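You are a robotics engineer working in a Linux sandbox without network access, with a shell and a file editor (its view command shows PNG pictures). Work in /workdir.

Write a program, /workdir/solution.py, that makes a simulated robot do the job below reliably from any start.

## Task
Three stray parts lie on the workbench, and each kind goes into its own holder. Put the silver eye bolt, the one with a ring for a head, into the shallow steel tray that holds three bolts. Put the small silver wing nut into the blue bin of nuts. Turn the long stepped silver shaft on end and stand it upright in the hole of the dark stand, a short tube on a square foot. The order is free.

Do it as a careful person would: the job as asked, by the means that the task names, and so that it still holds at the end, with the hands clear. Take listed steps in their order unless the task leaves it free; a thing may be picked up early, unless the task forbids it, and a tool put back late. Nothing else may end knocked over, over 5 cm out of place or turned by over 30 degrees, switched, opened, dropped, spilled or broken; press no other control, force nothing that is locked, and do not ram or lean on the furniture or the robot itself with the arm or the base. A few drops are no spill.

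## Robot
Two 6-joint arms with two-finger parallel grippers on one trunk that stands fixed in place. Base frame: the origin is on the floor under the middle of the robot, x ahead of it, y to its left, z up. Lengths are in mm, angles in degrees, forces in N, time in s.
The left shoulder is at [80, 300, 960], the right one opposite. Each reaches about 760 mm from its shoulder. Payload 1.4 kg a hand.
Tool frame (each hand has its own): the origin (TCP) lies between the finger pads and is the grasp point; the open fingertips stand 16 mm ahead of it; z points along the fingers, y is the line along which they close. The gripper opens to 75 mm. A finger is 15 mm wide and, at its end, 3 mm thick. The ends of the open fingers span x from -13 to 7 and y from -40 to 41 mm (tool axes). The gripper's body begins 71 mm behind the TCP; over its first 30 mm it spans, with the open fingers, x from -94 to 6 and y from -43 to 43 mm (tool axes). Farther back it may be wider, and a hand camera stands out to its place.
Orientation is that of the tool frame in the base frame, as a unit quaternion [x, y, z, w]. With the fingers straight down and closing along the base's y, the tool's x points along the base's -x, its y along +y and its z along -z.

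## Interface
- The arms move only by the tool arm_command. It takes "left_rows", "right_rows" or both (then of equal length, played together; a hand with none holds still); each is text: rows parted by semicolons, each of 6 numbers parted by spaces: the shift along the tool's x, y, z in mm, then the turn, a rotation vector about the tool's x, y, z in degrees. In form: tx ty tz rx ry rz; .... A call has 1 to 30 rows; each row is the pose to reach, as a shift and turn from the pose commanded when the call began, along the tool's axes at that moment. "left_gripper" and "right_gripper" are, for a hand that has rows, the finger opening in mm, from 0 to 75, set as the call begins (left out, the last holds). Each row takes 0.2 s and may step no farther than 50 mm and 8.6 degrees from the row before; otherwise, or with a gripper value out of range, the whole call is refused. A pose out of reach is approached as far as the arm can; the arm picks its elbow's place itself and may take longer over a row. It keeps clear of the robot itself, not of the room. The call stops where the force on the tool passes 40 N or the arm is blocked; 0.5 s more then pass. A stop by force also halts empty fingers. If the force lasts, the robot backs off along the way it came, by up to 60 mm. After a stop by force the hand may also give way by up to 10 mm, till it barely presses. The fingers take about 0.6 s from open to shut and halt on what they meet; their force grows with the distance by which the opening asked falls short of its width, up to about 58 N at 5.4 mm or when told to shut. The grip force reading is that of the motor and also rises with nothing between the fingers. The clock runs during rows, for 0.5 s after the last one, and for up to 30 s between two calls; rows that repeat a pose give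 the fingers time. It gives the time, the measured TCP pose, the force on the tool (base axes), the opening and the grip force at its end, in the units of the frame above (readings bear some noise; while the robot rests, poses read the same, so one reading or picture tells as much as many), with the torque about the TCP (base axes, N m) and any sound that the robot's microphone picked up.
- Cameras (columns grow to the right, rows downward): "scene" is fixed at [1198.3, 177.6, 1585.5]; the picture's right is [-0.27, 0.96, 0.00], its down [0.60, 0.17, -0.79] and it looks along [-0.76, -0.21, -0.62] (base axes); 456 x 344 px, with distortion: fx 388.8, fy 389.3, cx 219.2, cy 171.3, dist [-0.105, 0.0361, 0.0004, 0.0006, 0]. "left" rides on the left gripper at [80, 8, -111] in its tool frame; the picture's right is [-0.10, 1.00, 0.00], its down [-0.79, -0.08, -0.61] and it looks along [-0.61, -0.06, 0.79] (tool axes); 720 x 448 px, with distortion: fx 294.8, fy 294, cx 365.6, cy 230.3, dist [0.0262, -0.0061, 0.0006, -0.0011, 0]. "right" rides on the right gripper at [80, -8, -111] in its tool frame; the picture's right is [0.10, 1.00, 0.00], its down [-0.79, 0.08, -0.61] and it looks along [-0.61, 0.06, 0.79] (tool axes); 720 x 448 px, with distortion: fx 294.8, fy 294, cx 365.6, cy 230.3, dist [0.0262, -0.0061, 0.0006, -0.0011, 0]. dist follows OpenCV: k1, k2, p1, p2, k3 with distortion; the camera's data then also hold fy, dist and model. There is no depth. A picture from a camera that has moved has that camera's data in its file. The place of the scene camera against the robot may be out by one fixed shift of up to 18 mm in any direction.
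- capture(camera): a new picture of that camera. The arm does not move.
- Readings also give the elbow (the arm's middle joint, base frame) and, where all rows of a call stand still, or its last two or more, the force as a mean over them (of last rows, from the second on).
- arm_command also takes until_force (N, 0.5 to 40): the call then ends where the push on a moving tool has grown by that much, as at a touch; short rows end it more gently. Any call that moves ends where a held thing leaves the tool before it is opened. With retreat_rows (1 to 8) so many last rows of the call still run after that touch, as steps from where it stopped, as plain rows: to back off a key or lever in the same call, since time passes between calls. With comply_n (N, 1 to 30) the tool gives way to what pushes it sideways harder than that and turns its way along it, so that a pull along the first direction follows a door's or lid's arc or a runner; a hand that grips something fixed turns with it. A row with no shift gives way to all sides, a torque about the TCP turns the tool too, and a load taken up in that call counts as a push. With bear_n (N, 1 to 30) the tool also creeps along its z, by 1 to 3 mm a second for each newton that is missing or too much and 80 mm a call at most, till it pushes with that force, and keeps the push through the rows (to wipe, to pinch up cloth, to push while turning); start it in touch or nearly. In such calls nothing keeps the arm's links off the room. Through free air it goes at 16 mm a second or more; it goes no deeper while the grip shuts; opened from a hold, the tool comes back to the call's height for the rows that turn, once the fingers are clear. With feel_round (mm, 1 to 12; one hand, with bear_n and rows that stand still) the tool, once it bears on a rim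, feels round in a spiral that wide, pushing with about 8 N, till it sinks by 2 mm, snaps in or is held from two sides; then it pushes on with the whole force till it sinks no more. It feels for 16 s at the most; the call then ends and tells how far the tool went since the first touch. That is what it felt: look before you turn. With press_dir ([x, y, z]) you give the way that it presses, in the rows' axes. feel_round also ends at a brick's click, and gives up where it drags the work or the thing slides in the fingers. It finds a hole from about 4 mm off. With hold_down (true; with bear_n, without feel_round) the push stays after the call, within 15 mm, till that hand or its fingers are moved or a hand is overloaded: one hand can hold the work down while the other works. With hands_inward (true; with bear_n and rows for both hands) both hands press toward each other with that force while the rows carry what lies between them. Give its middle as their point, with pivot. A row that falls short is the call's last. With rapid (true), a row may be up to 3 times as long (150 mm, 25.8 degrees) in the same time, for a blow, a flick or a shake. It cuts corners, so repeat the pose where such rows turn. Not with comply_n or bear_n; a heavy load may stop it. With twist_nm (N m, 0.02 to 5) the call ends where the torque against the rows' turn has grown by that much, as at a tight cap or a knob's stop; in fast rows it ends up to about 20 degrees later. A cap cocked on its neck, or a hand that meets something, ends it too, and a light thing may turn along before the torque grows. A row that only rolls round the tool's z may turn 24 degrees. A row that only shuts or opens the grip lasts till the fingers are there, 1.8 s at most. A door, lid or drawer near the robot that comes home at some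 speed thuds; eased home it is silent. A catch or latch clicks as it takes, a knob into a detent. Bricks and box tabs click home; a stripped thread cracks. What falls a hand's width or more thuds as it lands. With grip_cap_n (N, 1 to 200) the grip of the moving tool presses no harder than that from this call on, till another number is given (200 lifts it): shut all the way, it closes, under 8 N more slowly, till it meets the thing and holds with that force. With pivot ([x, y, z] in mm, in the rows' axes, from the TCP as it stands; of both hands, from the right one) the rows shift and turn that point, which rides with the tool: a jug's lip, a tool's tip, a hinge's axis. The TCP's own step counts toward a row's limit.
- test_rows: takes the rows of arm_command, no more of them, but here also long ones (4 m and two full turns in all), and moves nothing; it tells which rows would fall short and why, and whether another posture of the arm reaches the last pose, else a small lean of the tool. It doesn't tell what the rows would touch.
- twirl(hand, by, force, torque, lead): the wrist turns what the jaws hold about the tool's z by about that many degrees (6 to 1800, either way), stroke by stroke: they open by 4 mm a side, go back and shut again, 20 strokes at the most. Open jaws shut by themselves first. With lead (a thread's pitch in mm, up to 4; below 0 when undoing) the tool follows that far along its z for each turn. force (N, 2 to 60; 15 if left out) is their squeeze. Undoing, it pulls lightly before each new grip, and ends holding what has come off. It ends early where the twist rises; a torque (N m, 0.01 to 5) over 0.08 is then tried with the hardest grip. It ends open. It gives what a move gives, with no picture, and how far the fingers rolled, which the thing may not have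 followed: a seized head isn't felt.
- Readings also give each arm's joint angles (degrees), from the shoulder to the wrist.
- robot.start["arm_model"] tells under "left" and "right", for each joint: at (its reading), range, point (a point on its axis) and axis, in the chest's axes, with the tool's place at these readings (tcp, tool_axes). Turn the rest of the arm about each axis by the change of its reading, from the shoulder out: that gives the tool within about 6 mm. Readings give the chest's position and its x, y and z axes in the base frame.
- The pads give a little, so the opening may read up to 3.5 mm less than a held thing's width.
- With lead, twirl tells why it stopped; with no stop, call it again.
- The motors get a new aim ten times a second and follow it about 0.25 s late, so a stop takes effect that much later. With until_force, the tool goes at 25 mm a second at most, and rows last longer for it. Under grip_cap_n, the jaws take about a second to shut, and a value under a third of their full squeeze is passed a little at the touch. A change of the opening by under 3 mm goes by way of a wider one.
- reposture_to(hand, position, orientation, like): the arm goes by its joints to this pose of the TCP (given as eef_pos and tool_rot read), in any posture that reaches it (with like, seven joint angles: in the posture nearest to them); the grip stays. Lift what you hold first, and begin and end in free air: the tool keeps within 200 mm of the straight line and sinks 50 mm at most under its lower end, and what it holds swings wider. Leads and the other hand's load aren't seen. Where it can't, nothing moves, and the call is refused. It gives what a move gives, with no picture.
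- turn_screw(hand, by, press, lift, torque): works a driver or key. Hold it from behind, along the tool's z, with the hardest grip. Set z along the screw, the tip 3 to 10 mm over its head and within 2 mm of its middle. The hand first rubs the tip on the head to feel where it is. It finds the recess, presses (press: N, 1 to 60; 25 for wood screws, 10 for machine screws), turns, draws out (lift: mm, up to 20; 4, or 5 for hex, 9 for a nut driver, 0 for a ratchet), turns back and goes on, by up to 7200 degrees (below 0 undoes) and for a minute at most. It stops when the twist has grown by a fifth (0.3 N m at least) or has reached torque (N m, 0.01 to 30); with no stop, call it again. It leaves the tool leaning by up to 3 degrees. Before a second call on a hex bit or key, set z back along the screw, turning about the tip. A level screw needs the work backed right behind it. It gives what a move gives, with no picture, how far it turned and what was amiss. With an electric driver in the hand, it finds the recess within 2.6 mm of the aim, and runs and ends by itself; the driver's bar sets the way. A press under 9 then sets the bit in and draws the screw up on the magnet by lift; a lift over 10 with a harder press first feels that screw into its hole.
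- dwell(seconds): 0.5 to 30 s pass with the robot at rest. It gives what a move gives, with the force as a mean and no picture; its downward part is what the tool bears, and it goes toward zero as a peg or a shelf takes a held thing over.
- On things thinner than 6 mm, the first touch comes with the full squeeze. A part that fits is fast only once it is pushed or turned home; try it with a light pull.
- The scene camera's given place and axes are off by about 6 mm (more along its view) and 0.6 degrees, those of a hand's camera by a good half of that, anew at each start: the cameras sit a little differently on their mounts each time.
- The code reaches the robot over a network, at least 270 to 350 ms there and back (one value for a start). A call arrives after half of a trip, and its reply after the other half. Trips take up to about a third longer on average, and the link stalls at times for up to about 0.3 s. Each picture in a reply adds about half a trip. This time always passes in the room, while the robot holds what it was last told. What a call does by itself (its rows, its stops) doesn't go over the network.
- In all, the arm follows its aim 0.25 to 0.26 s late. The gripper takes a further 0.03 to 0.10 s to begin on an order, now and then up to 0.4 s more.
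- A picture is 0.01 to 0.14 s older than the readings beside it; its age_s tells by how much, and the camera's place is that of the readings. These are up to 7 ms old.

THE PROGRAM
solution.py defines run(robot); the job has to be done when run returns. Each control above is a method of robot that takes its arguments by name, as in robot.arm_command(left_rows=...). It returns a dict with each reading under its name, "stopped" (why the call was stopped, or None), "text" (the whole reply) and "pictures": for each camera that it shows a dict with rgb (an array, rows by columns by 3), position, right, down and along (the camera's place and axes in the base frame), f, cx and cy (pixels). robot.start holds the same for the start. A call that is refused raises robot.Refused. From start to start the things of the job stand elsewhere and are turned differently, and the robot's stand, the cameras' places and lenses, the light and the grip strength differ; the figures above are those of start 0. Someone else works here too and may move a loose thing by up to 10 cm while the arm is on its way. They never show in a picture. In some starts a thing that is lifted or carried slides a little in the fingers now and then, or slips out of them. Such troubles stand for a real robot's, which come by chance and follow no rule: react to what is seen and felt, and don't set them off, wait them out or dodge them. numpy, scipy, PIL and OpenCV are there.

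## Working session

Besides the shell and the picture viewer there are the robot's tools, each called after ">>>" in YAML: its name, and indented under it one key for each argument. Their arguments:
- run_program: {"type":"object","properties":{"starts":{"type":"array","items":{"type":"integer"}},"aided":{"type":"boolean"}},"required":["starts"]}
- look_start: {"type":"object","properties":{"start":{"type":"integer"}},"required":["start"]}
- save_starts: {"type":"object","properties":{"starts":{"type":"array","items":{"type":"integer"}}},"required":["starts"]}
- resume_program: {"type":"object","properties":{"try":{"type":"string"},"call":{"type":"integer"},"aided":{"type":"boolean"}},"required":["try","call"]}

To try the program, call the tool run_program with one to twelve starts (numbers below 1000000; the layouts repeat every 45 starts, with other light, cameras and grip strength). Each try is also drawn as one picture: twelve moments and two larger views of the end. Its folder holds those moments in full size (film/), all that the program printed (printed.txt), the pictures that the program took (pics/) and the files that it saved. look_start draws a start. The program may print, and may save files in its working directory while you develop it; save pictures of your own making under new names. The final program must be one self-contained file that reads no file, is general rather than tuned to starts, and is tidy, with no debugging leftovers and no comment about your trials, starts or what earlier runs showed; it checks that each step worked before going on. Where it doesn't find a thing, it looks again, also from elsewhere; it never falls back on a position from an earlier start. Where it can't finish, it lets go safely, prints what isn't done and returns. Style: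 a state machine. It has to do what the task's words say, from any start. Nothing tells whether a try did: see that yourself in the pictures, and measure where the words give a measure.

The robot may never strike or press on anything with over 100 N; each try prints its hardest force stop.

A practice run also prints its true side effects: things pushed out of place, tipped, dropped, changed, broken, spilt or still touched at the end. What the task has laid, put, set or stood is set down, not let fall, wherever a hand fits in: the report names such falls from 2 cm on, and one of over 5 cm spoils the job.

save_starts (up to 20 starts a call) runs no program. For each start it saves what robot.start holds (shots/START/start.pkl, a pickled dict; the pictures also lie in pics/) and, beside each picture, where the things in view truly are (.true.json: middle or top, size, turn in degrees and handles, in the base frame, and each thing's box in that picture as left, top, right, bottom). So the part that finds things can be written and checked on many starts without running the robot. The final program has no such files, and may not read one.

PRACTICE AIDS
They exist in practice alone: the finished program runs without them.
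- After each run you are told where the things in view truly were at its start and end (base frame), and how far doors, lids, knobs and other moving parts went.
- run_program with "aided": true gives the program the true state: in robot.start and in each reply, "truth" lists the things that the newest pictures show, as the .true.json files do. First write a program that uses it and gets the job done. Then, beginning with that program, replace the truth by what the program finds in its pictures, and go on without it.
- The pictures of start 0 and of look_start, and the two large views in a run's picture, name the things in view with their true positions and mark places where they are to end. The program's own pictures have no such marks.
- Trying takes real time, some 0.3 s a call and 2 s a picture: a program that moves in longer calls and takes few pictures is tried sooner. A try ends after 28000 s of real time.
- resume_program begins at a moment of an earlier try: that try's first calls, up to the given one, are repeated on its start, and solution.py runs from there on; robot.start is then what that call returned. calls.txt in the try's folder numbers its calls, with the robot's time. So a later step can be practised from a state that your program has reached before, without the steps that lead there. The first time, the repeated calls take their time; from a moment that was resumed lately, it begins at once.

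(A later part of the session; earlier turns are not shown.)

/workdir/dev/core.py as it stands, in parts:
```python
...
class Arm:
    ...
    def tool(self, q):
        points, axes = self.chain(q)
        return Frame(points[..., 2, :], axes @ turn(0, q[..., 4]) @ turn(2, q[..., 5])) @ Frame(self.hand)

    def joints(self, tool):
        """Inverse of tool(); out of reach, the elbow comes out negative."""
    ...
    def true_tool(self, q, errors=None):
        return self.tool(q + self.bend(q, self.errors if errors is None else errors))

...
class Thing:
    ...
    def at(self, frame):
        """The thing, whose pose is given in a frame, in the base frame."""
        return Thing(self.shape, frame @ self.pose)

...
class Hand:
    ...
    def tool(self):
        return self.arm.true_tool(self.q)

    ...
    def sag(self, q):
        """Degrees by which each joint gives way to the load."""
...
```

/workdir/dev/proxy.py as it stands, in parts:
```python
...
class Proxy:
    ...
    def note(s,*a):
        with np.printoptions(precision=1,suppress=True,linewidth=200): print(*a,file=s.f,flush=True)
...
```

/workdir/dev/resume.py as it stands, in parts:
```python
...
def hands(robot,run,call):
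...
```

View /workdir/runs/024_start53/film.png

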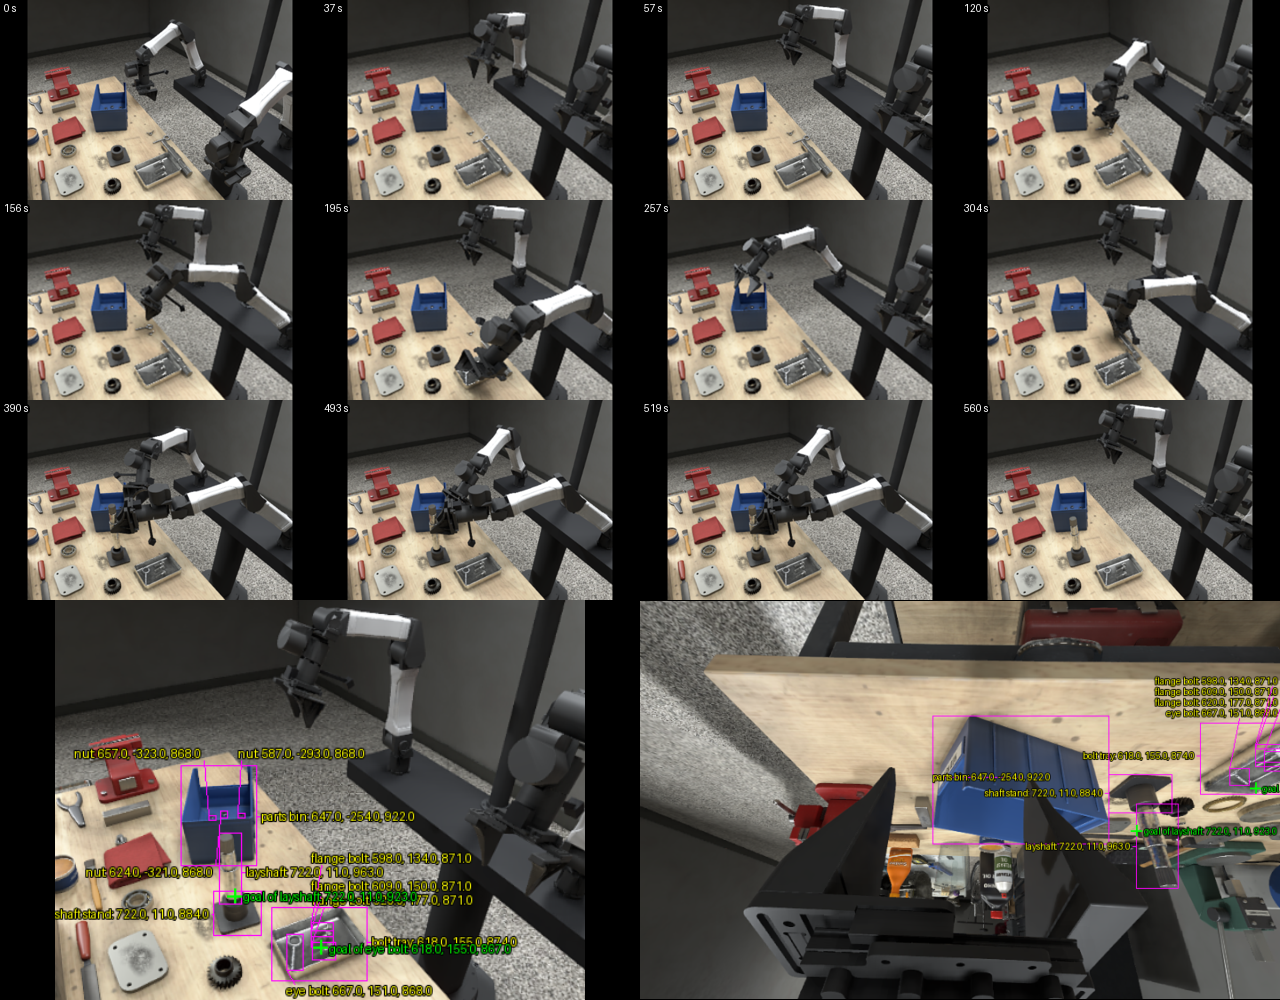

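```bash
cd /workdir && cp solution.py /tmp/solution_banked_024.py && cp -r src /workdir/dev/src_024 && ls runs/022_start17/ck | grep -v '^a' | head -40 | tr '\n' ' '; sed -n '/^#17[0-9]/,/^#187/p' runs/022_start17/calls.log | cut -c1-230 | head -50; grep -n "SHAFT" src/25_shapes.py
```

```text
022_choose.pkl 022_plan.pkl 023_approach.pkl 025_grasp.pkl 032_lift.pkl 033_carry.pkl 036_lay.pkl 044_check_box.pkl 046_choose.pkl 046_plan.pkl 047_approach.pkl 051_grasp.pkl 060_drag.pkl 064_let_lie.pkl 072_plan.pkl 073_approach.pkl 075_grasp.pkl 082_lift.pkl 083_carry.pkl 086_lay.pkl 097_check_box.pkl 099_choose.pkl 099_plan.pkl 100_approach.pkl 106_grasp.pkl 112_drag.pkl 117_let_lie.pkl 125_plan.pkl 126_approach.pkl 129_grasp.pkl 135_lift.pkl 137_raise_shaft.pkl 180_sight.pkl 186_put_back.pkl 186_set_aside.pkl 241_let_lie.pkl 249_plan.pkl 250_approach.pkl 252_grasp.pkl 262_look_for.pkl #170 repos l n 1 {} t 468.2 cpu 0.0 pos [763.9, 75.1, 1150.8] F [4.0, -0.9, -4.9] w 31.9 48.2 |shaft 732 72 1164 y-19 t19
#171 repos l n 1 {} t 469.3 cpu 0.0 pos [768.2, 74.6, 1135.0] F [4.8, -2.2, -3.7] w 31.9 48.9 |shaft 736 71 1149 y-19 t18
#172 repos l n 1 {} t 470.4 cpu 0.0 pos [772.1, 72.0, 1115.7] F [3.7, -1.1, -6.7] w 31.9 48.2 |shaft 740 70 1129 y-19 t16
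#173 repos l n 1 {} t 471.4 cpu 0.0 pos [775.7, 70.4, 1096.9] F [-9.4, 3.2, -7.2] w 31.9 48.9 |shaft 744 69 1111 y-19 t15
#174 repos l n 1 {} t 472.5 cpu 0.0 pos [778.9, 69.7, 1077.8] F [-0.3, 0.0, -5.3] w 31.9 48.9 |shaft 747 67 1091 y-19 t13
#175 repos l n 1 {} t 473.5 cpu 0.0 pos [781.1, 68.8, 1059.4] F [-0.6, -0.2, -5.1] w 31.9 49.2 |shaft 749 67 1073 y-19 t12
#176 repos l n 1 {} t 474.6 cpu 0.0 pos [782.9, 67.2, 1038.6] F [-14.0, 4.6, -7.3] w 31.9 48.2 |shaft 750 66 1053 y-19 t10
#177 repos l n 1 {} t 475.7 cpu 0.0 pos [784.6, 68.1, 1028.4] F [0.0, 0.2, -6.2] w 31.9 48.4 |shaft 752 66 1042 y-19 t10
#178 repos l n 1 {} t 476.7 cpu 0.0 pos [785.4, 66.9, 1016.0] F [6.8, -2.0, -5.9] w 31.9 48.6 |shaft 753 65 1030 y-19 t9
#179 repos l n 1 {} t 477.8 cpu 0.0 pos [786.4, 67.6, 1005.9] F [-4.8, 1.2, -5.4] w 31.9 48.6 |shaft 753 65 1019 y-19 t8
#180 repos l n 1 {} t 478.8 cpu 0.0 pos [787.3, 67.3, 1000.9] F [-2.6, 0.0, -5.6] w 31.9 48.4 |shaft 754 65 1015 y-19 t8
> STATE sight shaft
> peek right [ 707.8  -40.3 1059.4] 2.09
> route [0. 0. 0. 0. 0. 0. 0. 0. 0. 0. 0. 0.] [37.  62.  42.2] [ 40.   62.  378.4] [37.  62.  42.2]
> route [0. 0. 0. 0. 0. 0. 0. 0. 0. 0. 0. 0.] [37.  62.  42.2] [ 40.   62.  378.4] [37.  62.  42.2]
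#181 arm_c r n 22 {'right_gripper': 75.0} t 484.9 cpu 0.9 pos [706.6, -40.4, 1073.6] F [-7.1, -2.2, -0.6] w 74.4 0.1 |shaft 754 65 1014 y-19 t8
#182 capture right cpu 0.0
> peek right [582.9  -1.5 996.8] 3.52
> route [ 0. -9.  0.  0.  0.  0.  0. -9.  0.  0.  0.  0.] [35.9 62.  35.1] [37.  62.  43.4] [35.9 62.  35.1]
> route [ 0. -9.  0.  0.  0.  0.  0. -9.  0.  0.  0.  0.] [35.9 62.  35.1] [37.  62.  43.4] [35.9 62.  35.1]
#183 arm_c r n 30 {'right_gripper': 75.0} t 496.7 cpu 4.4 pos [574.9, -5.9, 1084.5] F [3.8, 0.9, -0.3] w 74.4 0.0 |shaft 754 66 1013 y-19 t8
#184 arm_c r n 5 {'right_gripper': 75.0} t 498.5 cpu 0.0 pos [582.2, -0.4, 1007.9] F [-0.8, -0.8, 0.8] w 74.4 0.2 |shaft 754 66 1012 y-19 t8
#185 capture right cpu 0.0
> confirm stand <777.7 64.2 860 y-2 m0.45 v5> <777.8 64.4 860 y-4 m0.37 v1> 1.52
> confirm stand <777.8 64.4 860 y-3 m0.45 v5> <777.6 64.4 860 y-2 m0.34 v1> 0.83
#186 capture scene cpu 3.8
> held 0.19/26 0.27/-10 0.25/-10 0.28/-10 0.28/-10 0.28/-10 0.14/-41 0.15/-41 0.13/-59 0.16/27 0.26/-10 0.25/-11 0.27/-10 0.28/-10 0.28/-10 0.14/-41 0.15/-41 0.13/-59
> hanging 0.28 [ -7.2   1.4 -10.3  -0.1   1.3  -0. ]
> stand [169.3   7.1  10.1] 182.14
> STATE put_back shaft
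> STATE set_aside shaft
> route [ 0. -4.  0.  0.  0.  0.  0.  0.  0.  0.  0.  0.] [35.6 62.  35.1] [35.6 62.  35.3] [ 40.   62.  379.2]
> route [ 0. -4.  0.  0.  0.  0.  0.  0.  0.  0.  0.  0.] [35.6 62.  35.1] [35.6 62.  35.3] [ 40.   62.  379.2]
#187 arm_c r n 16 {'right_gripper': 75.0} t 509.1 cpu 1.9 pos [385.3, -336.2, 1085.9] F [3.5, -0.2, 2.0] w 74.4 0.1 |shaft 754 66 1011 y-19 t8
105:SHAFT_STEPS = ((95, 42.5, 12.5), (42.5, -27, 16), (-27, -95, 12.5))
106:SHAFT = Shape(
107:    "shaft", [drum((a, 0, 16), (b, 0, 16), r) for a, b, r in SHAFT_STEPS],
108:    np.vstack([wire([(a, 0, 16), (b, 0, 16)], r, 8) for a, b, r in SHAFT_STEPS]
112:SHAFT_FOOT = Frame((95, 0, 16))
```

```bash
cd /workdir && cat > dev/config.py <<'E'
def before(G):
    import numpy as np
    from scipy.spatial.transform import Rotation
    J,P=G['JOB'],G['PROXY']; h=J.hands[0]; arm=h.arm; used=[0,1,3,4,5,6]
    def rep(): return np.array(h.reply['left_joint angles'])
    def shaft():
        T=h.reply.get('truth') or []
        return [ (np.round(t['centre'],1),round(t['tilt'],1)) for t in T if t['name']=='layshaft']
    off=rep()[used]-h.q
    P.note('> off',off,'q',h.q,'cmd',arm.joints(h.command),'sag',h.sag(h.q))
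    q0=arm.joints(h.command)
    def go(q):
        pose=arm.tool(q); like=np.zeros(7); like[used]=q+off
        try:
            h.reply=P.reposture_to(hand='left',position=pose.origin.tolist(),orientation=Rotation.from_matrix(pose.axes).as_quat().tolist(),like=like.tolist())
        except P.Refused as e: return
        r=rep()[used]-off
        t=arm.true_tool(r)
        P.note('> cmd',q,'read',r,'diff',r-q,'model',h.held.at(t).centre,'true',shaft())
    for d in (3,6,9,12): go(q0+np.array((0,-d,0,d*0.0,0,0)))
    q1=q0+np.array((0,-12,0,0,0,0))
    for e in (14,10,7,5,3,1,0,-1,-2,-3,-4,-5,-6,-8,-6,-5,-4,-3,-2,-1,0,2):
        go(G['with_elbow'](q1,np.array([float(e)])))
    raise KeyboardInterrupt
E
dev/rs 022_start17 180
```

```text
/workdir/runs/022_start17/ck/180_sight.pkl
```

>>> resume_program:
  try: "022_start17"
  call: 180
  aided: true

```text
start 17: the program ran to its end; ended at 503 s after 26 calls; force stops 0; side effects: layshaft is still touched; picture: runs/025_start17/film.png
truly, at the start (base frame, mm): eye bolt middle [557.0, 63.0, 864.0], turned 44.0 degrees; bolt tray middle [620.0, 250.0, 874.0], turned 0.0 degrees; wing nut middle [526.0, -29.0, 870.0], turned -30.0 degrees; parts bin middle [696.0, -117.0, 922.0], turned 178.0 degrees; layshaft middle [529.0, 230.0, 876.0], turned -94.0 degrees; shaft stand middle [778.0, 63.0, 884.0], turned -92.0 degrees; flange bolt middle [601.0, 223.0, 872.0], turned 0.0 degrees; flange bolt middle [611.0, 250.0, 872.0], turned 0.0 degrees; flange bolt middle [621.0, 277.0, 872.0], turned 0.0 degrees; nut middle [657.0, -125.0, 868.0], turned 2.0 degrees; nut middle [660.0, -82.0, 868.0], turned -67.0 degrees; nut middle [691.0, -121.0, 868.0], turned -21.0 degrees; nut middle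 [692.0, -93.0, 868.0], turned -90.0 degrees; nut middle [738.0, -160.0, 868.0], turned 25.0 degrees; nut middle [738.0, -130.0, 868.0], turned -44.0 degrees; synchro ring middle [785.0, 330.0, 864.0], turned -90.0 degrees
truly, at the end (base frame, mm): eye bolt middle [667.0, 248.0, 868.0], turned 59.0 degrees; bolt tray middle [620.0, 250.0, 874.0], turned 0.0 degrees; wing nut middle [746.0, -53.0, 869.0], turned -20.0 degrees; parts bin middle [666.0, -128.0, 922.0], turned 159.0 degrees; layshaft middle [745.0, 69.0, 1167.0], turned -19.0 degrees; shaft stand middle [778.0, 63.0, 884.0], turned -92.0 degrees; nut middle [734.0, -86.0, 868.0], turned 159.0 degrees; idler gear middle [790.0, 230.0, 874.0], turned -90.0 degrees; ball bearing middle [890.0, -10.0, 868.0], turned -90.0 degrees; ball bearing inner race middle [890.0, -10.0, 868.0], turned to -0.0 degrees (shut 0.0, open 360.0); side cover middle [920.0, 130.0, 864.0], turned -85.0 degrees; flange bolt middle [601.0, 228.0, 871.0], turned -4.0 degrees; flange bolt middle [611.0, 255.0, 871.0], turned -4.0 degrees; flange bolt middle [621.0, 282.0, 871.0], turned -4.0 degrees; red shop rag middle [870.0, -141.0, 872.0]; synchro ring middle [785.0, 330.0, 864.0], turned -90.0 degrees
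truly, parts that move: right workbench drawer slides from 0 (shut) to 565 (open) mm: 0 at the start, 0 to 0 on the way, 0 at the end; ball bearing inner race turns from 0 (shut) to 360 (open) degrees: -0 at the start, -0 to -0 on the way, -0 at the end
```

```bash
cd /workdir; grep -E '^>|REFUSED' runs/025_start17/calls.log | sed 's/array//g' | cut -c1-260; grep '^#' runs/025_start17/calls.log | cut -c1-200 | tail -5
```

```text
> off [ 35.4   0.1  13.6 -13.7  89.6   0.4] q [-17.7  70.8  23.   -7.6   0.2  -0.2] cmd [-17.6  67.5  20.9 -20.7   0.3  -0.1] sag [ 0.   4.7  3.1 12.5  0.   0. ]
> cmd [-17.6  64.5  20.9 -20.7   0.3  -0.1] read [-17.7  69.9  24.8  -8.8   0.2  -0.1] diff [-0.   5.5  3.9 11.9 -0.  -0.1] model [ 761.    66.3 1022.5] true [(([ 755.,   65., 1020.]), 9)]
> cmd [-17.6  61.5  20.9 -20.7   0.3  -0.1] read [-17.9  66.5  24.9  -9.3   0.1  -0.1] diff [-0.2  5.1  4.  11.4 -0.1 -0.1] model [ 755.9   65.5 1067.9] true [(([ 751.,   67., 1065.]), 12)]
> cmd [-17.6  58.5  20.9 -20.7   0.3  -0.1] read [-17.7  64.   24.2  -9.3   0.2  -0. ] diff [-0.   5.6  3.3 11.4 -0.   0. ] model [ 751.2   69.6 1106.1] true [(([ 746.,   68., 1103.]), 16)]
> cmd [-17.6  55.5  20.9 -20.7   0.3  -0.1] read [-17.7  60.6  25.3  -9.3   0.2  -0. ] diff [-0.   5.2  4.4 11.4 -0.   0. ] model [ 743.7   72.1 1140.1] true [(([ 739.,   71., 1136.]), 18)]
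> cmd [-17.6  58.9  14.  -17.3   0.3  -0.1] read [-17.8  63.7  17.   -4.4   0.2  -0. ] diff [-0.1  4.8  3.  12.8 -0.   0. ] model [ 741.2   71.6 1149.2] true [(([ 739.,   70., 1173.]), 21)]
> cmd [-17.6  60.9  10.  -15.3   0.3  -0.1] read [-17.8  68.2  12.2  -1.2   0.2  -0. ] diff [-0.1  7.3  2.2 14.  -0.   0. ] model [ 742.6   71.2 1116.9] true [(([ 739.,   71., 1168.]), 21)]
> cmd [-17.6  62.4   7.  -13.8   0.3  -0.1] read [-17.8  69.2   9.3  -0.3   0.2  -0. ] diff [-0.1  6.8  2.3 13.4 -0.   0. ] model [ 737.    73.1 1123.3] true [(([ 732.,   73., 1172.]), 22)]
> cmd [-17.6  63.4   5.  -12.8   0.3  -0.1] read [-17.8  68.6   8.7  -1.2   0.2  -0. ] diff [-0.1  5.2  3.7 11.5 -0.   0. ] model [ 733.3   74.4 1139.6] true [(([ 728.,   74., 1147.]), 20)]
> cmd [-17.6  64.4   3.  -11.8   0.3  -0.1] read [-17.8  67.8   7.7  -1.2   0.2  -0. ] diff [-0.1  3.4  4.7 10.5 -0.   0. ] model [ 728.5   75.9 1157.6] true [(([ 729.,   74., 1141.]), 19)]
> cmd [-17.6  65.4   1.  -10.8   0.3  -0.1] read [-17.8  66.8   6.8  -2.    0.2  -0. ] diff [-0.1  1.4  5.8  8.7 -0.   0. ] model [ 722.9   77.8 1181. ] true [(([ 737.,   71., 1160.]), 20)]
> cmd [-17.6  65.9   0.  -10.3   0.3  -0.1] read [-17.8  67.1   7.   -0.6   0.2  -0. ] diff [-0.1  1.2  7.   9.6 -0.   0. ] model [ 725.7   76.9 1169.6] true [(([ 740.,   70., 1173.]), 20)]
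> cmd [-17.6  66.4  -1.   -9.8   0.3  -0.1] read [-17.8  67.1   7.   -0.6   0.2  -0. ] diff [-0.1  0.7  8.   9.1 -0.   0. ] model [ 725.7   76.9 1169.6] true [(([ 740.,   70., 1173.]), 20)]
> cmd [-17.6  66.9  -2.   -9.3   0.3  -0.1] read [-17.8  67.1   7.   -0.6   0.2  -0. ] diff [-0.1  0.2  9.   8.6 -0.   0. ] model [ 725.7   76.9 1169.6] true [(([ 740.,   70., 1173.]), 20)]
> cmd [-17.6  67.4  -3.   -8.8   0.3  -0.1] read [-17.8  67.2   6.9  -0.6   0.2  -0. ] diff [-0.1 -0.2  9.9  8.1 -0.   0. ] model [ 725.8   76.8 1169.2] true [(([ 740.,   70., 1173.]), 20)]
> cmd [-17.6  67.9  -4.   -8.3   0.3  -0.1] read [-17.8  67.2   6.9  -0.6   0.2  -0. ] diff [-0.1 -0.7 10.9  7.6 -0.   0. ] model [ 725.8   76.8 1169.2] true [(([ 740.,   70., 1173.]), 20)]
> cmd [-17.6  68.4  -5.   -7.8   0.3  -0.1] read [-17.8  68.8   8.4  -0.9   0.2  -0. ] diff [-0.1  0.4 13.4  6.8 -0.   0. ] model [ 733.2   74.4 1138.1] true [(([ 740.,   70., 1155.]), 19)]
> cmd [-17.6  68.9  -6.   -7.3   0.3  -0.1] read [-17.8  69.    7.5  -1.1   0.2  -0. ] diff [-0.1  0.1 13.5  6.1 -0.   0. ] model [ 731.4   75.  1143.7] true [(([ 727.,   75., 1169.]), 21)]
> cmd [-17.6  69.9  -8.   -6.3   0.3  -0.1] read [-17.8  69.    8.3  -1.1   0.2  -0. ] diff [-0.1 -0.9 16.3  5.1 -0.   0. ] model [ 733.2   74.4 1137.3] true [(([ 727.,   75., 1128.]), 17)]
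> cmd [-17.6  68.9  -6.   -7.3   0.3  -0.1] read [-17.8  69.    8.3  -1.1   0.2  -0. ] diff [-0.1  0.1 14.3  6.1 -0.   0. ] model [ 733.2   74.4 1137.3] true [(([ 727.,   75., 1128.]), 17)]
> cmd [-17.6  68.4  -5.   -7.8   0.3  -0.1] read [-17.8  69.    8.3  -1.1   0.2  -0. ] diff [-0.1  0.6 13.3  6.6 -0.   0. ] model [ 733.2   74.4 1137.3] true [(([ 727.,   75., 1128.]), 17)]
> cmd [-17.6  67.9  -4.   -8.3   0.3  -0.1] read [-17.8  68.9   8.4  -1.1   0.2  -0. ] diff [-0.1  1.  12.4  7.1 -0.   0. ] model [ 733.3   74.4 1137.7] true [(([ 727.,   75., 1128.]), 17)]
> cmd [-17.6  67.4  -3.   -8.8   0.3  -0.1] read [-17.8  68.1   6.6  -0.1   0.2  -0. ] diff [-0.1  0.7  9.6  8.6 -0.   0. ] model [ 728.5   75.9 1158.3] true [(([ 729.,   74., 1142.]), 17)]
> cmd [-17.6  66.9  -2.   -9.3   0.3  -0.1] read [-17.8  67.    7.6  -1.8   0.2  -0. ] diff [-0.1  0.1  9.6  7.4 -0.   0. ] model [ 725.4   77.  1171.1] true [(([ 745.,   69., 1110.]), 13)]
> cmd [-17.6  66.4  -1.   -9.8   0.3  -0.1] read [-17.8  67.4   7.5  -0.6   0.2  -0. ] diff [-0.1  1.   8.5  9.1 -0.   0. ] model [ 727.5   76.3 1161.7] true [(([ 746.,   68., 1152.]), 18)]
> cmd [-17.6  65.9   0.  -10.3   0.3  -0.1] read [-17.8  67.4   6.8  -0.6   0.2  -0. ] diff [-0.1  1.5  6.8  9.6 -0.   0. ] model [ 726.2   76.7 1167.5] true [(([ 745.,   69., 1167.]), 19)]
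> cmd [-17.6  64.9   2.  -11.3   0.3  -0.1] read [-17.8  67.4   6.8  -0.6   0.2  -0. ] diff [-0.1  2.5  4.8 10.6 -0.   0. ] model [ 726.2   76.7 1167.5] true [(([ 745.,   69., 1167.]), 19)]
#202 repos l n 1 {} t 498.5 cpu 0.0 pos [776.0, 71.7, 1146.6] F [-9.9, 2.8, -8.1] w 32.1 50.1 |shaft 729 74 1142 y-19 t17
#203 repos l n 1 {} t 499.6 cpu 0.0 pos [773.8, 72.3, 1158.7] F [-12.4, 4.8, -10.2] w 32.1 49.9 |shaft 745 69 1110 y-19 t13
#204 repos l n 1 {} t 500.6 cpu 0.0 pos [775.1, 71.9, 1149.8] F [-12.4, 3.4, -9.1] w 32.1 50.1 |shaft 746 68 1152 y-19 t18
#205 repos l n 1 {} t 501.6 cpu 0.0 pos [774.1, 72.3, 1154.9] F [-9.5, 3.0, -8.5] w 32.1 50.3 |shaft 745 69 1167 y-19 t19
#206 repos l n 1 {} t 502.7 cpu 0.0 pos [774.0, 72.3, 1155.0] F [-9.3, 2.2, -7.4] w 32.1 49.9
```

```bash
cd /workdir && : > dev/config.py; for d in runs/0[12]*; do [ -f $d/calls.log ] && echo $d $(grep -o '|stand [-0-9 ]* y[-0-9]* t[0-9]*' $d/calls.log | awk '{print $2","$3","$5","$6}' | uniq | sed -n '1p;$p'); done | awk '$2!=$3' | head -40
```

```text
runs/014_start0 726,101,y-78,t0 726,101,y-77,t0
runs/015_start19 760,-27,y167,t0 757,-27,y167,t0
runs/015_start26 701,70,y-129,t0 700,70,y-129,t0
runs/018_start17 778,63,y-92,t0 780,62,y-91,t0
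runs/018_start26 701,70,y-129,t0 699,70,y-129,t0
runs/019_start10 703,65,y97,t0 700,65,y97,t0
runs/019_start12 744,100,y26,t0 743,100,y26,t0
runs/019_start14 769,29,y-58,t0 770,28,y-58,t0
runs/019_start15 708,1,y-159,t0 734,-91,y-167,t0
runs/019_start16 750,75,y-69,t0 748,75,y-69,t0
runs/019_start26 701,70,y-129,t0 700,70,y-129,t0
runs/019_start8 722,11,y-97,t0 721,11,y-97,t0
runs/020_start18 763,78,y-111,t0 758,79,y-111,t0
runs/020_start20 655,87,y-93,t0 655,87,y-92,t0
runs/020_start23 744,27,y-151,t0 742,27,y-151,t0
runs/021_start28 802,140,y78,t0 800,140,y78,t0
runs/021_start35 753,120,y-144,t0 753,120,y-145,t0
runs/021_start36 710,91,y-146,t0 707,92,y-146,t0
runs/022_start39 738,54,y176,t0 736,54,y176,t0
runs/023_start45 726,101,y-78,t0 727,101,y-78,t0
runs/023_start58 666,106,y90,t0 727,48,y100,t0
```

```bash
cd /workdir && cat src/25_shapes.py; cat dev/plans.py | head -40; ls dev shots | head -100
```

```text
# ---------------------------------------------------------------- shapes

def block(low, high):
    """A box between two corners, as a solid: its frame, half sizes and corner radius."""
    return Frame(np.add(low, high) / 2), np.subtract(high, low) / 2, 0.0


def drum(start, end, radius):
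    """A cylinder whose axis lies in the plane y = 0, as a solid."""
    along = np.subtract(end, start)
    frame = Frame(np.add(start, end) / 2, turn(1, np.degrees(np.arctan2(along[0], along[2]))))
    return frame, np.array([radius, radius, length(along) / 2]), radius


def wire(corners, radius=0.0, step=6.0):
    """Outline points along a line through the corners: place, direction and radius of each."""
    corners = np.asarray(corners, float)
    run = np.r_[0, np.cumsum(length(np.diff(corners, axis=0)))]
    stops = np.linspace(0, run[-1], max(2, round(run[-1] / step)) + 1)
    points = np.stack([np.interp(stops, run, column) for column in corners.T], -1)
    along = np.diff(points, axis=0)
    rows = np.c_[points[:-1] + along / 2, along / length(along)[:, None], np.full(len(along), radius)]
    return np.vstack([rows, rows * (1, 1, 1, -1, -1, -1, 1)]) if radius else rows


def oval(middle, first, second):
    angle = np.linspace(0, 2 * np.pi, 49)[:, None]
    return middle + np.cos(angle) * first + np.sin(angle) * second


def level_ring(x, z, radius):
    return oval((x, 0, z), (radius, 0, 0), (0, radius, 0))


def rectangle(x, y, z):
    return [(x, y, z), (-x, y, z), (-x, -y, z), (x, -y, z), (x, y, z)]


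def open_box(x, y, height, wall, front):
    return [block((-x, -y, 0), (x, y, wall)), block((-x, -y, 0), (x, wall - y, front)),
            block((-x, y - wall, 0), (x, y, height)), block((-x, -y, 0), (wall - x, y, height)),
            block((x - wall, -y, 0), (x, y, height))]


@dataclass(eq=False)
class Shape:
    """A thing in its own frame, whose origin lies on the bench when the thing rests there.

    Each of the levels pairs a height above the bench with the cross-section that shows there.
    A fit is judged by so many witnesses, the views that it matches best.
    """
    name: str
    solids: list
    outline: np.ndarray
    colour: str
    period: int
    levels: tuple
    centre: tuple = (0, 0, 0)
    weight: float = 0.0
    least_match: float = 0.2
    witnesses: int = 2

    @cached_property
    def reach(self):
        return length(self.outline[:, :3]).max() + self.outline[:, 6].max()

    @property
    def floor(self):
        """Half length, half width and height of a box's floor."""
        return self.solids[0][1] * (1, 1, 2)

    @cached_property
    def balls(self):
        rows = np.unique(self.outline[:, [0, 1, 2, 6]], axis=0)
        return rows[np.linspace(0, len(rows) - 1, min(len(rows), 36)).astype(int)]

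    def distance(self, points):
        """Signed distance of points, given in the shape's frame, from its solids."""
        nearest = np.inf
        for frame, half, radius in self.solids:
            beyond = abs((points - frame.origin) @ frame.axes) - half
            a, b, c = beyond[..., 0] + radius, beyond[..., 1] + radius, beyond[..., 2]
            flat = np.hypot(np.maximum(a, 0), np.maximum(b, 0)) + np.minimum(np.maximum(a, b), 0) - radius
            gap = np.hypot(np.maximum(flat, 0), np.maximum(c, 0)) + np.minimum(np.maximum(flat, c), 0)
            nearest = np.minimum(nearest, gap)
        return nearest

    def hides(self, points, eye):
        """Whether the solids stand between each point and the eye, all in the shape's frame."""
        hidden = np.zeros(points.shape[:-1], bool)
        for frame, half, radius in self.solids:
            inner = half - np.minimum(half / 2, 1) - (0.2 * radius, 0.2 * radius, 0)
            start, ray = (points - frame.origin) @ frame.axes, (eye - points) @ frame.axes + 1e-9
            enter, leave = (-np.sign(ray) * inner - start) / ray, (np.sign(ray) * inner - start) / ray
            hidden |= np.maximum(enter.max(-1), 0) < np.minimum(leave.min(-1), 1)
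        return hidden

    def toppled(self, frame):
        """The same thing at rest in another way."""
        outline = np.c_[frame.place(self.outline[:, :3]), self.outline[:, 3:6] @ frame.axes.T, self.outline[:, 6]]
        solids = [(frame @ own, half, radius) for own, half, radius in self.solids]
        return Shape(self.name, solids, outline, self.colour, 360, self.levels, frame.place(np.array([self.centre]))[0])


SHAFT_STEPS = ((95, 42.5, 12.5), (42.5, -27, 16), (-27, -95, 12.5))
SHAFT = Shape(
    "shaft", [drum((a, 0, 16), (b, 0, 16), r) for a, b, r in SHAFT_STEPS],
    np.vstack([wire([(a, 0, 16), (b, 0, 16)], r, 8) for a, b, r in SHAFT_STEPS]
              + [wire(oval((x, 0, 16), (0, r, 0), (0, 0, r)), step=5)
                 for x, r in ((95, 11.5), (42.5, 16), (-27, 16), (-65, 12.5), (-95, 11.5))]),
    "steel", 360, ((16, 16),), (2.6, 0, 16), 8.7, 0.18)
SHAFT_FOOT = Frame((95, 0, 16))
BOLT = Shape(
    "eye bolt", [drum((-26.3, 0, 0), (-26.3, 0, 8), 16.2), drum((-12, 0, 4), (42.5, 0, 4), 4)],
    np.vstack([wire(level_ring(-26.3, 4, 12.6), 3.7, 4), wire([(-9, 0, 4), (42.5, 0, 4)], 4.1, 4),
               wire(oval((42.5, 0, 4), (0, 3.5, 0), (0, 0, 3.5)), step=2)]),
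    "steel", 360, ((4, 4),), (-7.5, 0, 4), least_match=0.26)
NUT = Shape(
    "wing nut", [drum((0, 0, 0), (0, 0, 10), 6.5)] + [drum((5 * s, 0, 6), (17.5 * s, 0, 18), 2.5) for s in (1, -1)],
    np.vstack([wire([(0, 0, 1), (0, 0, 8)], 7, 2), wire(level_ring(0, 0, 6.7), step=2), wire(level_ring(0, 9.2, 3.8), step=2)]
              + [wire(oval((12 * s, 0, 12), (5.5 * s, 0, 5.5), (-3 * s, 0, 3.1))[np.r_[32:49, :17]], step=2) for s in (1, -1)]),
    "steel", 180, ((5, 5),), (0, 0, 7))
TOPPLED_NUT = NUT.toppled(Frame((0, 7, 7), turn(0, 100)))
TRAY = Shape(
    "tray", open_box(75, 50, 28, 2, 28),
    np.vstack([wire(rectangle(73, 49, 28), step=8), wire(rectangle(70, 47, 2), step=8)]),
    "steel", 180, ((28, 1),))
BIN = Shape(
    "bin", open_box(74, 116, 125, 4, 68),
    np.vstack([wire([(71, 115, 0), (-71, 115, 0), (-71, -113, 0), (71, -113, 0), (71, 115, 0)], step=14),
               wire([(-73, -115, 68), (73, -115, 68)], step=8),
               wire([(-71, -113, 0), (-73, -113, 125), (-73, 116, 125), (73, 116, 125), (73, -113, 125), (71, -113, 0)], step=10)]
              + [wire([(71 * s, 115, 0), (73 * s, 116, 125)], step=10) for s in (1, -1)]),
    "blue", 360, ((2, 2),), least_match=0.15, witnesses=9)
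STAND = Shape(
    "stand", [block((-40, -40, 0), (40, 40, 8)), drum((0, 0, 0), (0, 0, 48), 24)],
    np.vstack([wire(rectangle(39, 39, z)) for z in (0, 7)] + [wire([(0, 0, 8), (0, 0, 47.5)], 23.5, 4)]
              + [wire(level_ring(0, 47.5, r), step=4) for r in (23.5, 13.8)]),
    "dark", 90, ((4, 4), (40, 40)))
FLANGE_BOLT = Shape(
    "bolt", [drum((-19.5, 0, 10), (-13, 0, 9), 9.5), drum((-13, 0, 9), (20, 0, 5), 5)],
    np.vstack([wire([(-19.5, 0, 10), (-13, 0, 9)], 8.7, 2), wire([(-11, 0, 9), (20, 0, 5)], 4.7, 6),
               wire([(-4, 0, 11.5), (20, 0, 8.5)], step=3)]
              + [wire(oval((x, 0, z), (0, r, 0), (r / 7, 0, r)), step=3)
                 for x, z, r in ((-19.5, 10, 8.5), (-13, 9, 8.7), (20, 5, 4.5))]),
    "steel", 360, ((7, 7),), (0, 0, 8), least_match=0.1)
HEX_NUT = Shape(
    "nut", [drum((0, 0, 0), (0, 0, 8), 9.5)],
    np.vstack([wire(level_ring(0, z, r), step=3) for z, r in ((0, 9), (8, 8.7), (8, 4.7))]),
    "steel", 1, ((4, 4),), (0, 0, 4))
CONTENTS = {TRAY: (FLANGE_BOLT, 3), BIN: (HEX_NUT, 10)}
from data import *
import core
core.log=lambda *a: print('  ',*a) if a[0]!='route' else None
for r in sys.argv[1:]:
    j=ck(r,'*_plan',0); t=time.time(); m=j.direct_move(); print(r,m.hand.side,m.choice,m.cost)
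    m=j.shift_move(m); print('   ->',m.to_holder,m.pinch.opening,m.pinch.site.yaw,m.choice,m.cost,f'{time.time()-t:.0f}s',flush=True)
dev:
__pycache__
ba.py
cal.py
cm.py
config.py
core.py
data.py
dls.py
dls2.py
ed.py
edge.py
errfit.py
errfit2.py
ex.py
f.py
falsefind.py
ff2.py
flip.py
gr.py
held.py
held2.py
jl.py
kin.py
lg
meas.py
mont.py
pl.py
plans.py
proxy.py
py
raise.py
reg.py
resume.py
rs
smoke.py
src_024
st
sync.py
tail.py
verdict.py
vis.py

shots:
0
1
10
11
12
13
14
15
16
17
18
19
2
20
21
22
23
24
25
26
27
28
29
3
30
31
32
33
34
35
36
37
38
39
4
5
6
7
8
9
```

```bash
cd /workdir && for d in runs/02[0-3]*; do echo $(basename $d) $(grep -E '^> direct' $d/calls.log | tail -1 | cut -c9-) '|' $(grep -E '^> hanging' $d/calls.log | head -1| cut -c11-) '|' $(grep -E '^> stand ' $d/calls.log | tail -1| cut -c9-); done
```

```text
020_start18 left [ 2.7 179.6 -7.4 -1.4 -0.7 165.3 -11.2 -7.9] 0.04 | 0.30 [-1.6 0.4 -9.8 0.4 1.1 -0. ] | [164.9 -7. -3.1] 0.00
020_start20 left [ 2.8 179.5 -6.4 -1.1 0.9 161.4 -1.1 -6.1] 0.03 | 0.29 [-2.7 1.2 -6.4 -0.1 1. -0. ] | [161.4 -9.3 -6.4] 0.00
020_start21 left [ -3. 180.7 -3.5 -9.8 6.7 173. -0.1 -9.7] 3.58 | 0.29 [-2.2 -1.1 -5.1 0.5 1.1 -0. ] | [173.5 -9.5 0.4] 0.22
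020_start22 left [ 1.6 180.6 -6.5 -10.4 5.3 179.8 -1.3 -4.9] 1.81 | 0.24 [-2.2 -0. -9.7 0.4 0.1 -0. ] | [179.1 -1. -6.4] 0.00
020_start23 left [ -1.4 180.6 -4.3 -10.9 7.1 164. -6.9 -0.3] 5.10 | 0.18 [-3. 2.1 25.1 -1. 1.6 -0. ] | [168.3 -7.2 -5.5] 0.00
020_start24 left [ 2.2 179.7 -6.6 -0.5 0.4 169.8 -2. -3. ] 0.03 | 0.25 [-2.2 0.9 -8.2 0.7 0.9 -0. ] | [168.9 -9. -1.8] 0.01
020_start25 left [ 2.2 180.1 -6.7 1.1 1.7 158.6 -4.5 -1.4] 0.05 | 0.28 [ -2.9 1.9 -10.3 1.4 0.3 0. ] | [158.3 -7.1 -8. ] 0.00
020_start27 left [ 2. 180.8 -6.2 -10.5 8.2 170.1 -6.4 -6.6] 2.73 | 0.27 [-3.6 1.6 -6.5 0.4 0.7 0. ] | [170. -5.5 -5.1] 0.00
021_start28 left [ -0.9 180.7 -3.7 -9.2 2.1 177.8 4.2 6.1] 7.27 | 0.26 [-1.8 1.2 -9.7 0.6 0.7 0.1] | [177.8 1.8 6.5] 6.80
021_start29 left [ 0.9 180.5 -15.9 -6.6 3.1 163.8 -4.5 -2.6] 0.71 | 0.25 [ -2.5 1.4 -10.1 0.3 0.5 0. ] | [164.3 -3.1 -6.3] 0.00
021_start30 left [ 0. 245.1 46.4 0. 0. -14.2 14.4 -87.3 49.6 29. 43.9] 46.44 | 0.29 [-2.7 0.8 -7. 1. 0.8 -0. ] | [173.6 -8.9 -7.9] 0.00
021_start31 left [ 0.3 180.4 -6.4 -10.3 3.2 173.5 -8.4 -6.9] 1.54 | 0.25 [-0.1 -2.7 -5.4 0.2 0.7 0. ] | [174.6 -3.3 -6.6] 0.00
021_start33 left [ 2.6 179.6 -6.2 -0.8 0.3 159.3 -8.9 -9.8] 0.01 | 0.28 [ -0.1 1.5 -13.6 0.5 -0.3 0. ] | [159.6 -2.5 -1.2] 0.00
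021_start34 left [ 2.4 179.4 -7. -2.9 4.1 163.2 -3.2 -0.5] 0.36 | 0.30 [-6. 3.1 -8.2 0.1 0. 0. ] | [163.3 -7.8 -3.8] 0.00
021_start35 left [ 1.7 180.7 -6.6 -10.1 4.3 175.7 -3. -0.8] 1.34 | 0.31 [ -2. 0.7 -11.3 0.2 0.8 0. ] | [175.4 -4.1 -4.1] 0.00
021_start36 left [ 2.6 180.1 -6.3 -1.4 0.3 163.6 -7.5 -0.2] 0.01 | 0.28 [ 1.9 0.1 -12.5 0.5 0.4 -0. ] | [163.6 -3.4 -8.8] 0.00
022_start11 right [ 0. 200.8 42.8 0. 0. -12.3 80.6 22.1 1. -9.1 -8.5] 1.60 | 0.28 [-3. -0. -7.5 0.6 0.6 0. ] | [164.7 14.2 1.1] 2.58
022_start17 left [ -3.1 180.3 -0.1 -6. 7. 167.8 9.5 9.2] 24.43 | 0.28 [ -7.2 1.4 -10.3 -0.1 1.3 -0. ] | [167.7 -7.1 11.4] 22.80
022_start19 left [ -0.2 180.4 0.6 -0.4 3.2 155.9 17.4 2.3] 4.46 | 0.32 [ 1.5 -0.1 -4.9 0.3 0. 0. ] | [155.6 14.3 2.6] 3.36
022_start30 left [ 2. 180.6 -6. -10.1 6.1 173.5 -4.4 -1.2] 1.77 | 0.29 [-5.9 1. -6.8 1. 0.7 -0. ] | [173.6 -6.3 -4.5] 0.00
022_start31 left [ 2.4 179.2 -6.8 -0.1 1.5 165.9 0.1 -3.8] 0.60 | 0.25 [-2.8 0.1 -6.7 0.7 0.5 -0. ] | [164.9 -2. -4.4] 0.00
022_start37 left [ 2.1 179.7 -6.9 -0.9 0.8 159.4 -5.4 -1. ] 0.02 | 0.26 [-3.1 1.7 -9.7 0.7 0.2 -0. ] | [159.7 -6.6 -1.5] 0.00
022_start38 left [ 3. 179.9 -7.2 -2. 1.6 161.1 -13.5 -0.3] 0.06 | 0.30 [-0.8 1. -6.9 0.9 0.6 0. ] | [161.2 -8.1 -3.7] 0.00
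022_start39 left [ 1.9 180.5 -7.6 0.7 1.6 160.4 -6.8 -2.5] 0.06 | 0.25 [-2.7 0.7 -9.2 0.8 0.5 -0. ] | [159.5 -8. -2.6] 0.00
023_start45 left [ 2.6 179.8 -7.2 -1.8 1.8 165.7 -6.4 -6.7] 0.07 | 0.30 [-1. 0.4 -7.9 0.4 -0.3 0. ] | [165.2 -9.8 -5.6] 0.00
023_start46 left [ 1.8 180.1 -7.5 -2.1 1.4 161.9 -2.8 -1.4] 0.07 | 0.25 [-2.4 1.7 -7.2 0.7 0.1 0. ] | [161.7 -7.1 -3.1] 0.00
023_start47 left [ 1.8 179.4 -6.4 -5.9 1.2 172. 0.6 -0.9] 0.57 | 0.30 [-0.7 1.3 -8.5 0.1 0.8 -0. ] | [169.2 -7. -6.3] 0.00
023_start48 left [ -3.3 180.6 1.3 -8.3 2. 163.2 11.6 -4.1] 2.98 | 0.27 [-1.3 0.5 -7.4 0.8 0.4 0. ] | [163.6 6.4 0.2] 1.18
023_start49 left [ 2. 179.2 -5.9 -7.7 3.8 158. -5.2 -3.1] 0.63 | 0.27 [-3.6 1.6 -7.7 0.5 0.5 0. ] | [161.9 -3.8 -3.7] 0.00
023_start50 left [ 2.7 179.8 -6.3 -0.3 0.3 159.6 -7.3 -10.2] 0.00 | 0.29 [ -2.5 0.7 -11. 0.7 0.8 -0. ] | [159.3 -4.3 -2.5] 0.00
023_start51 left [ 2.7 180.2 -6.4 -0. 0.1 163.6 -0.5 -0.8] 0.00 | 0.31 [-0.1 0.3 -9.1 0.8 1.2 -0. ] | [163.6 -6. -4.5] 0.00
023_start52 left [ 2.9 179.9 -7.2 -0.4 1.4 161.3 -8.5 -4.2] 0.03 | 0.28 [-2.5 1.3 -8.5 0.1 0.9 -0. ] | [162.1 -8.6 -2.4] 0.00
023_start58 left [ 2.5 179.7 -7.1 -2.9 0.9 162.2 -6.9 -3.3] 0.06 | 0.30 [-0.3 0.9 -9.5 0.1 0.5 0. ] | [162.1 -3.8 -3.1] 0.00
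023_start62 left [ -2.9 1. 37.1 2.1 2.1 210.5 11.2 8.9] 536.83 | 0.25 [-5.8 0.6 -6.7 0.3 0.7 0. ] | [169.2 4.5 11.4] 175.98
```

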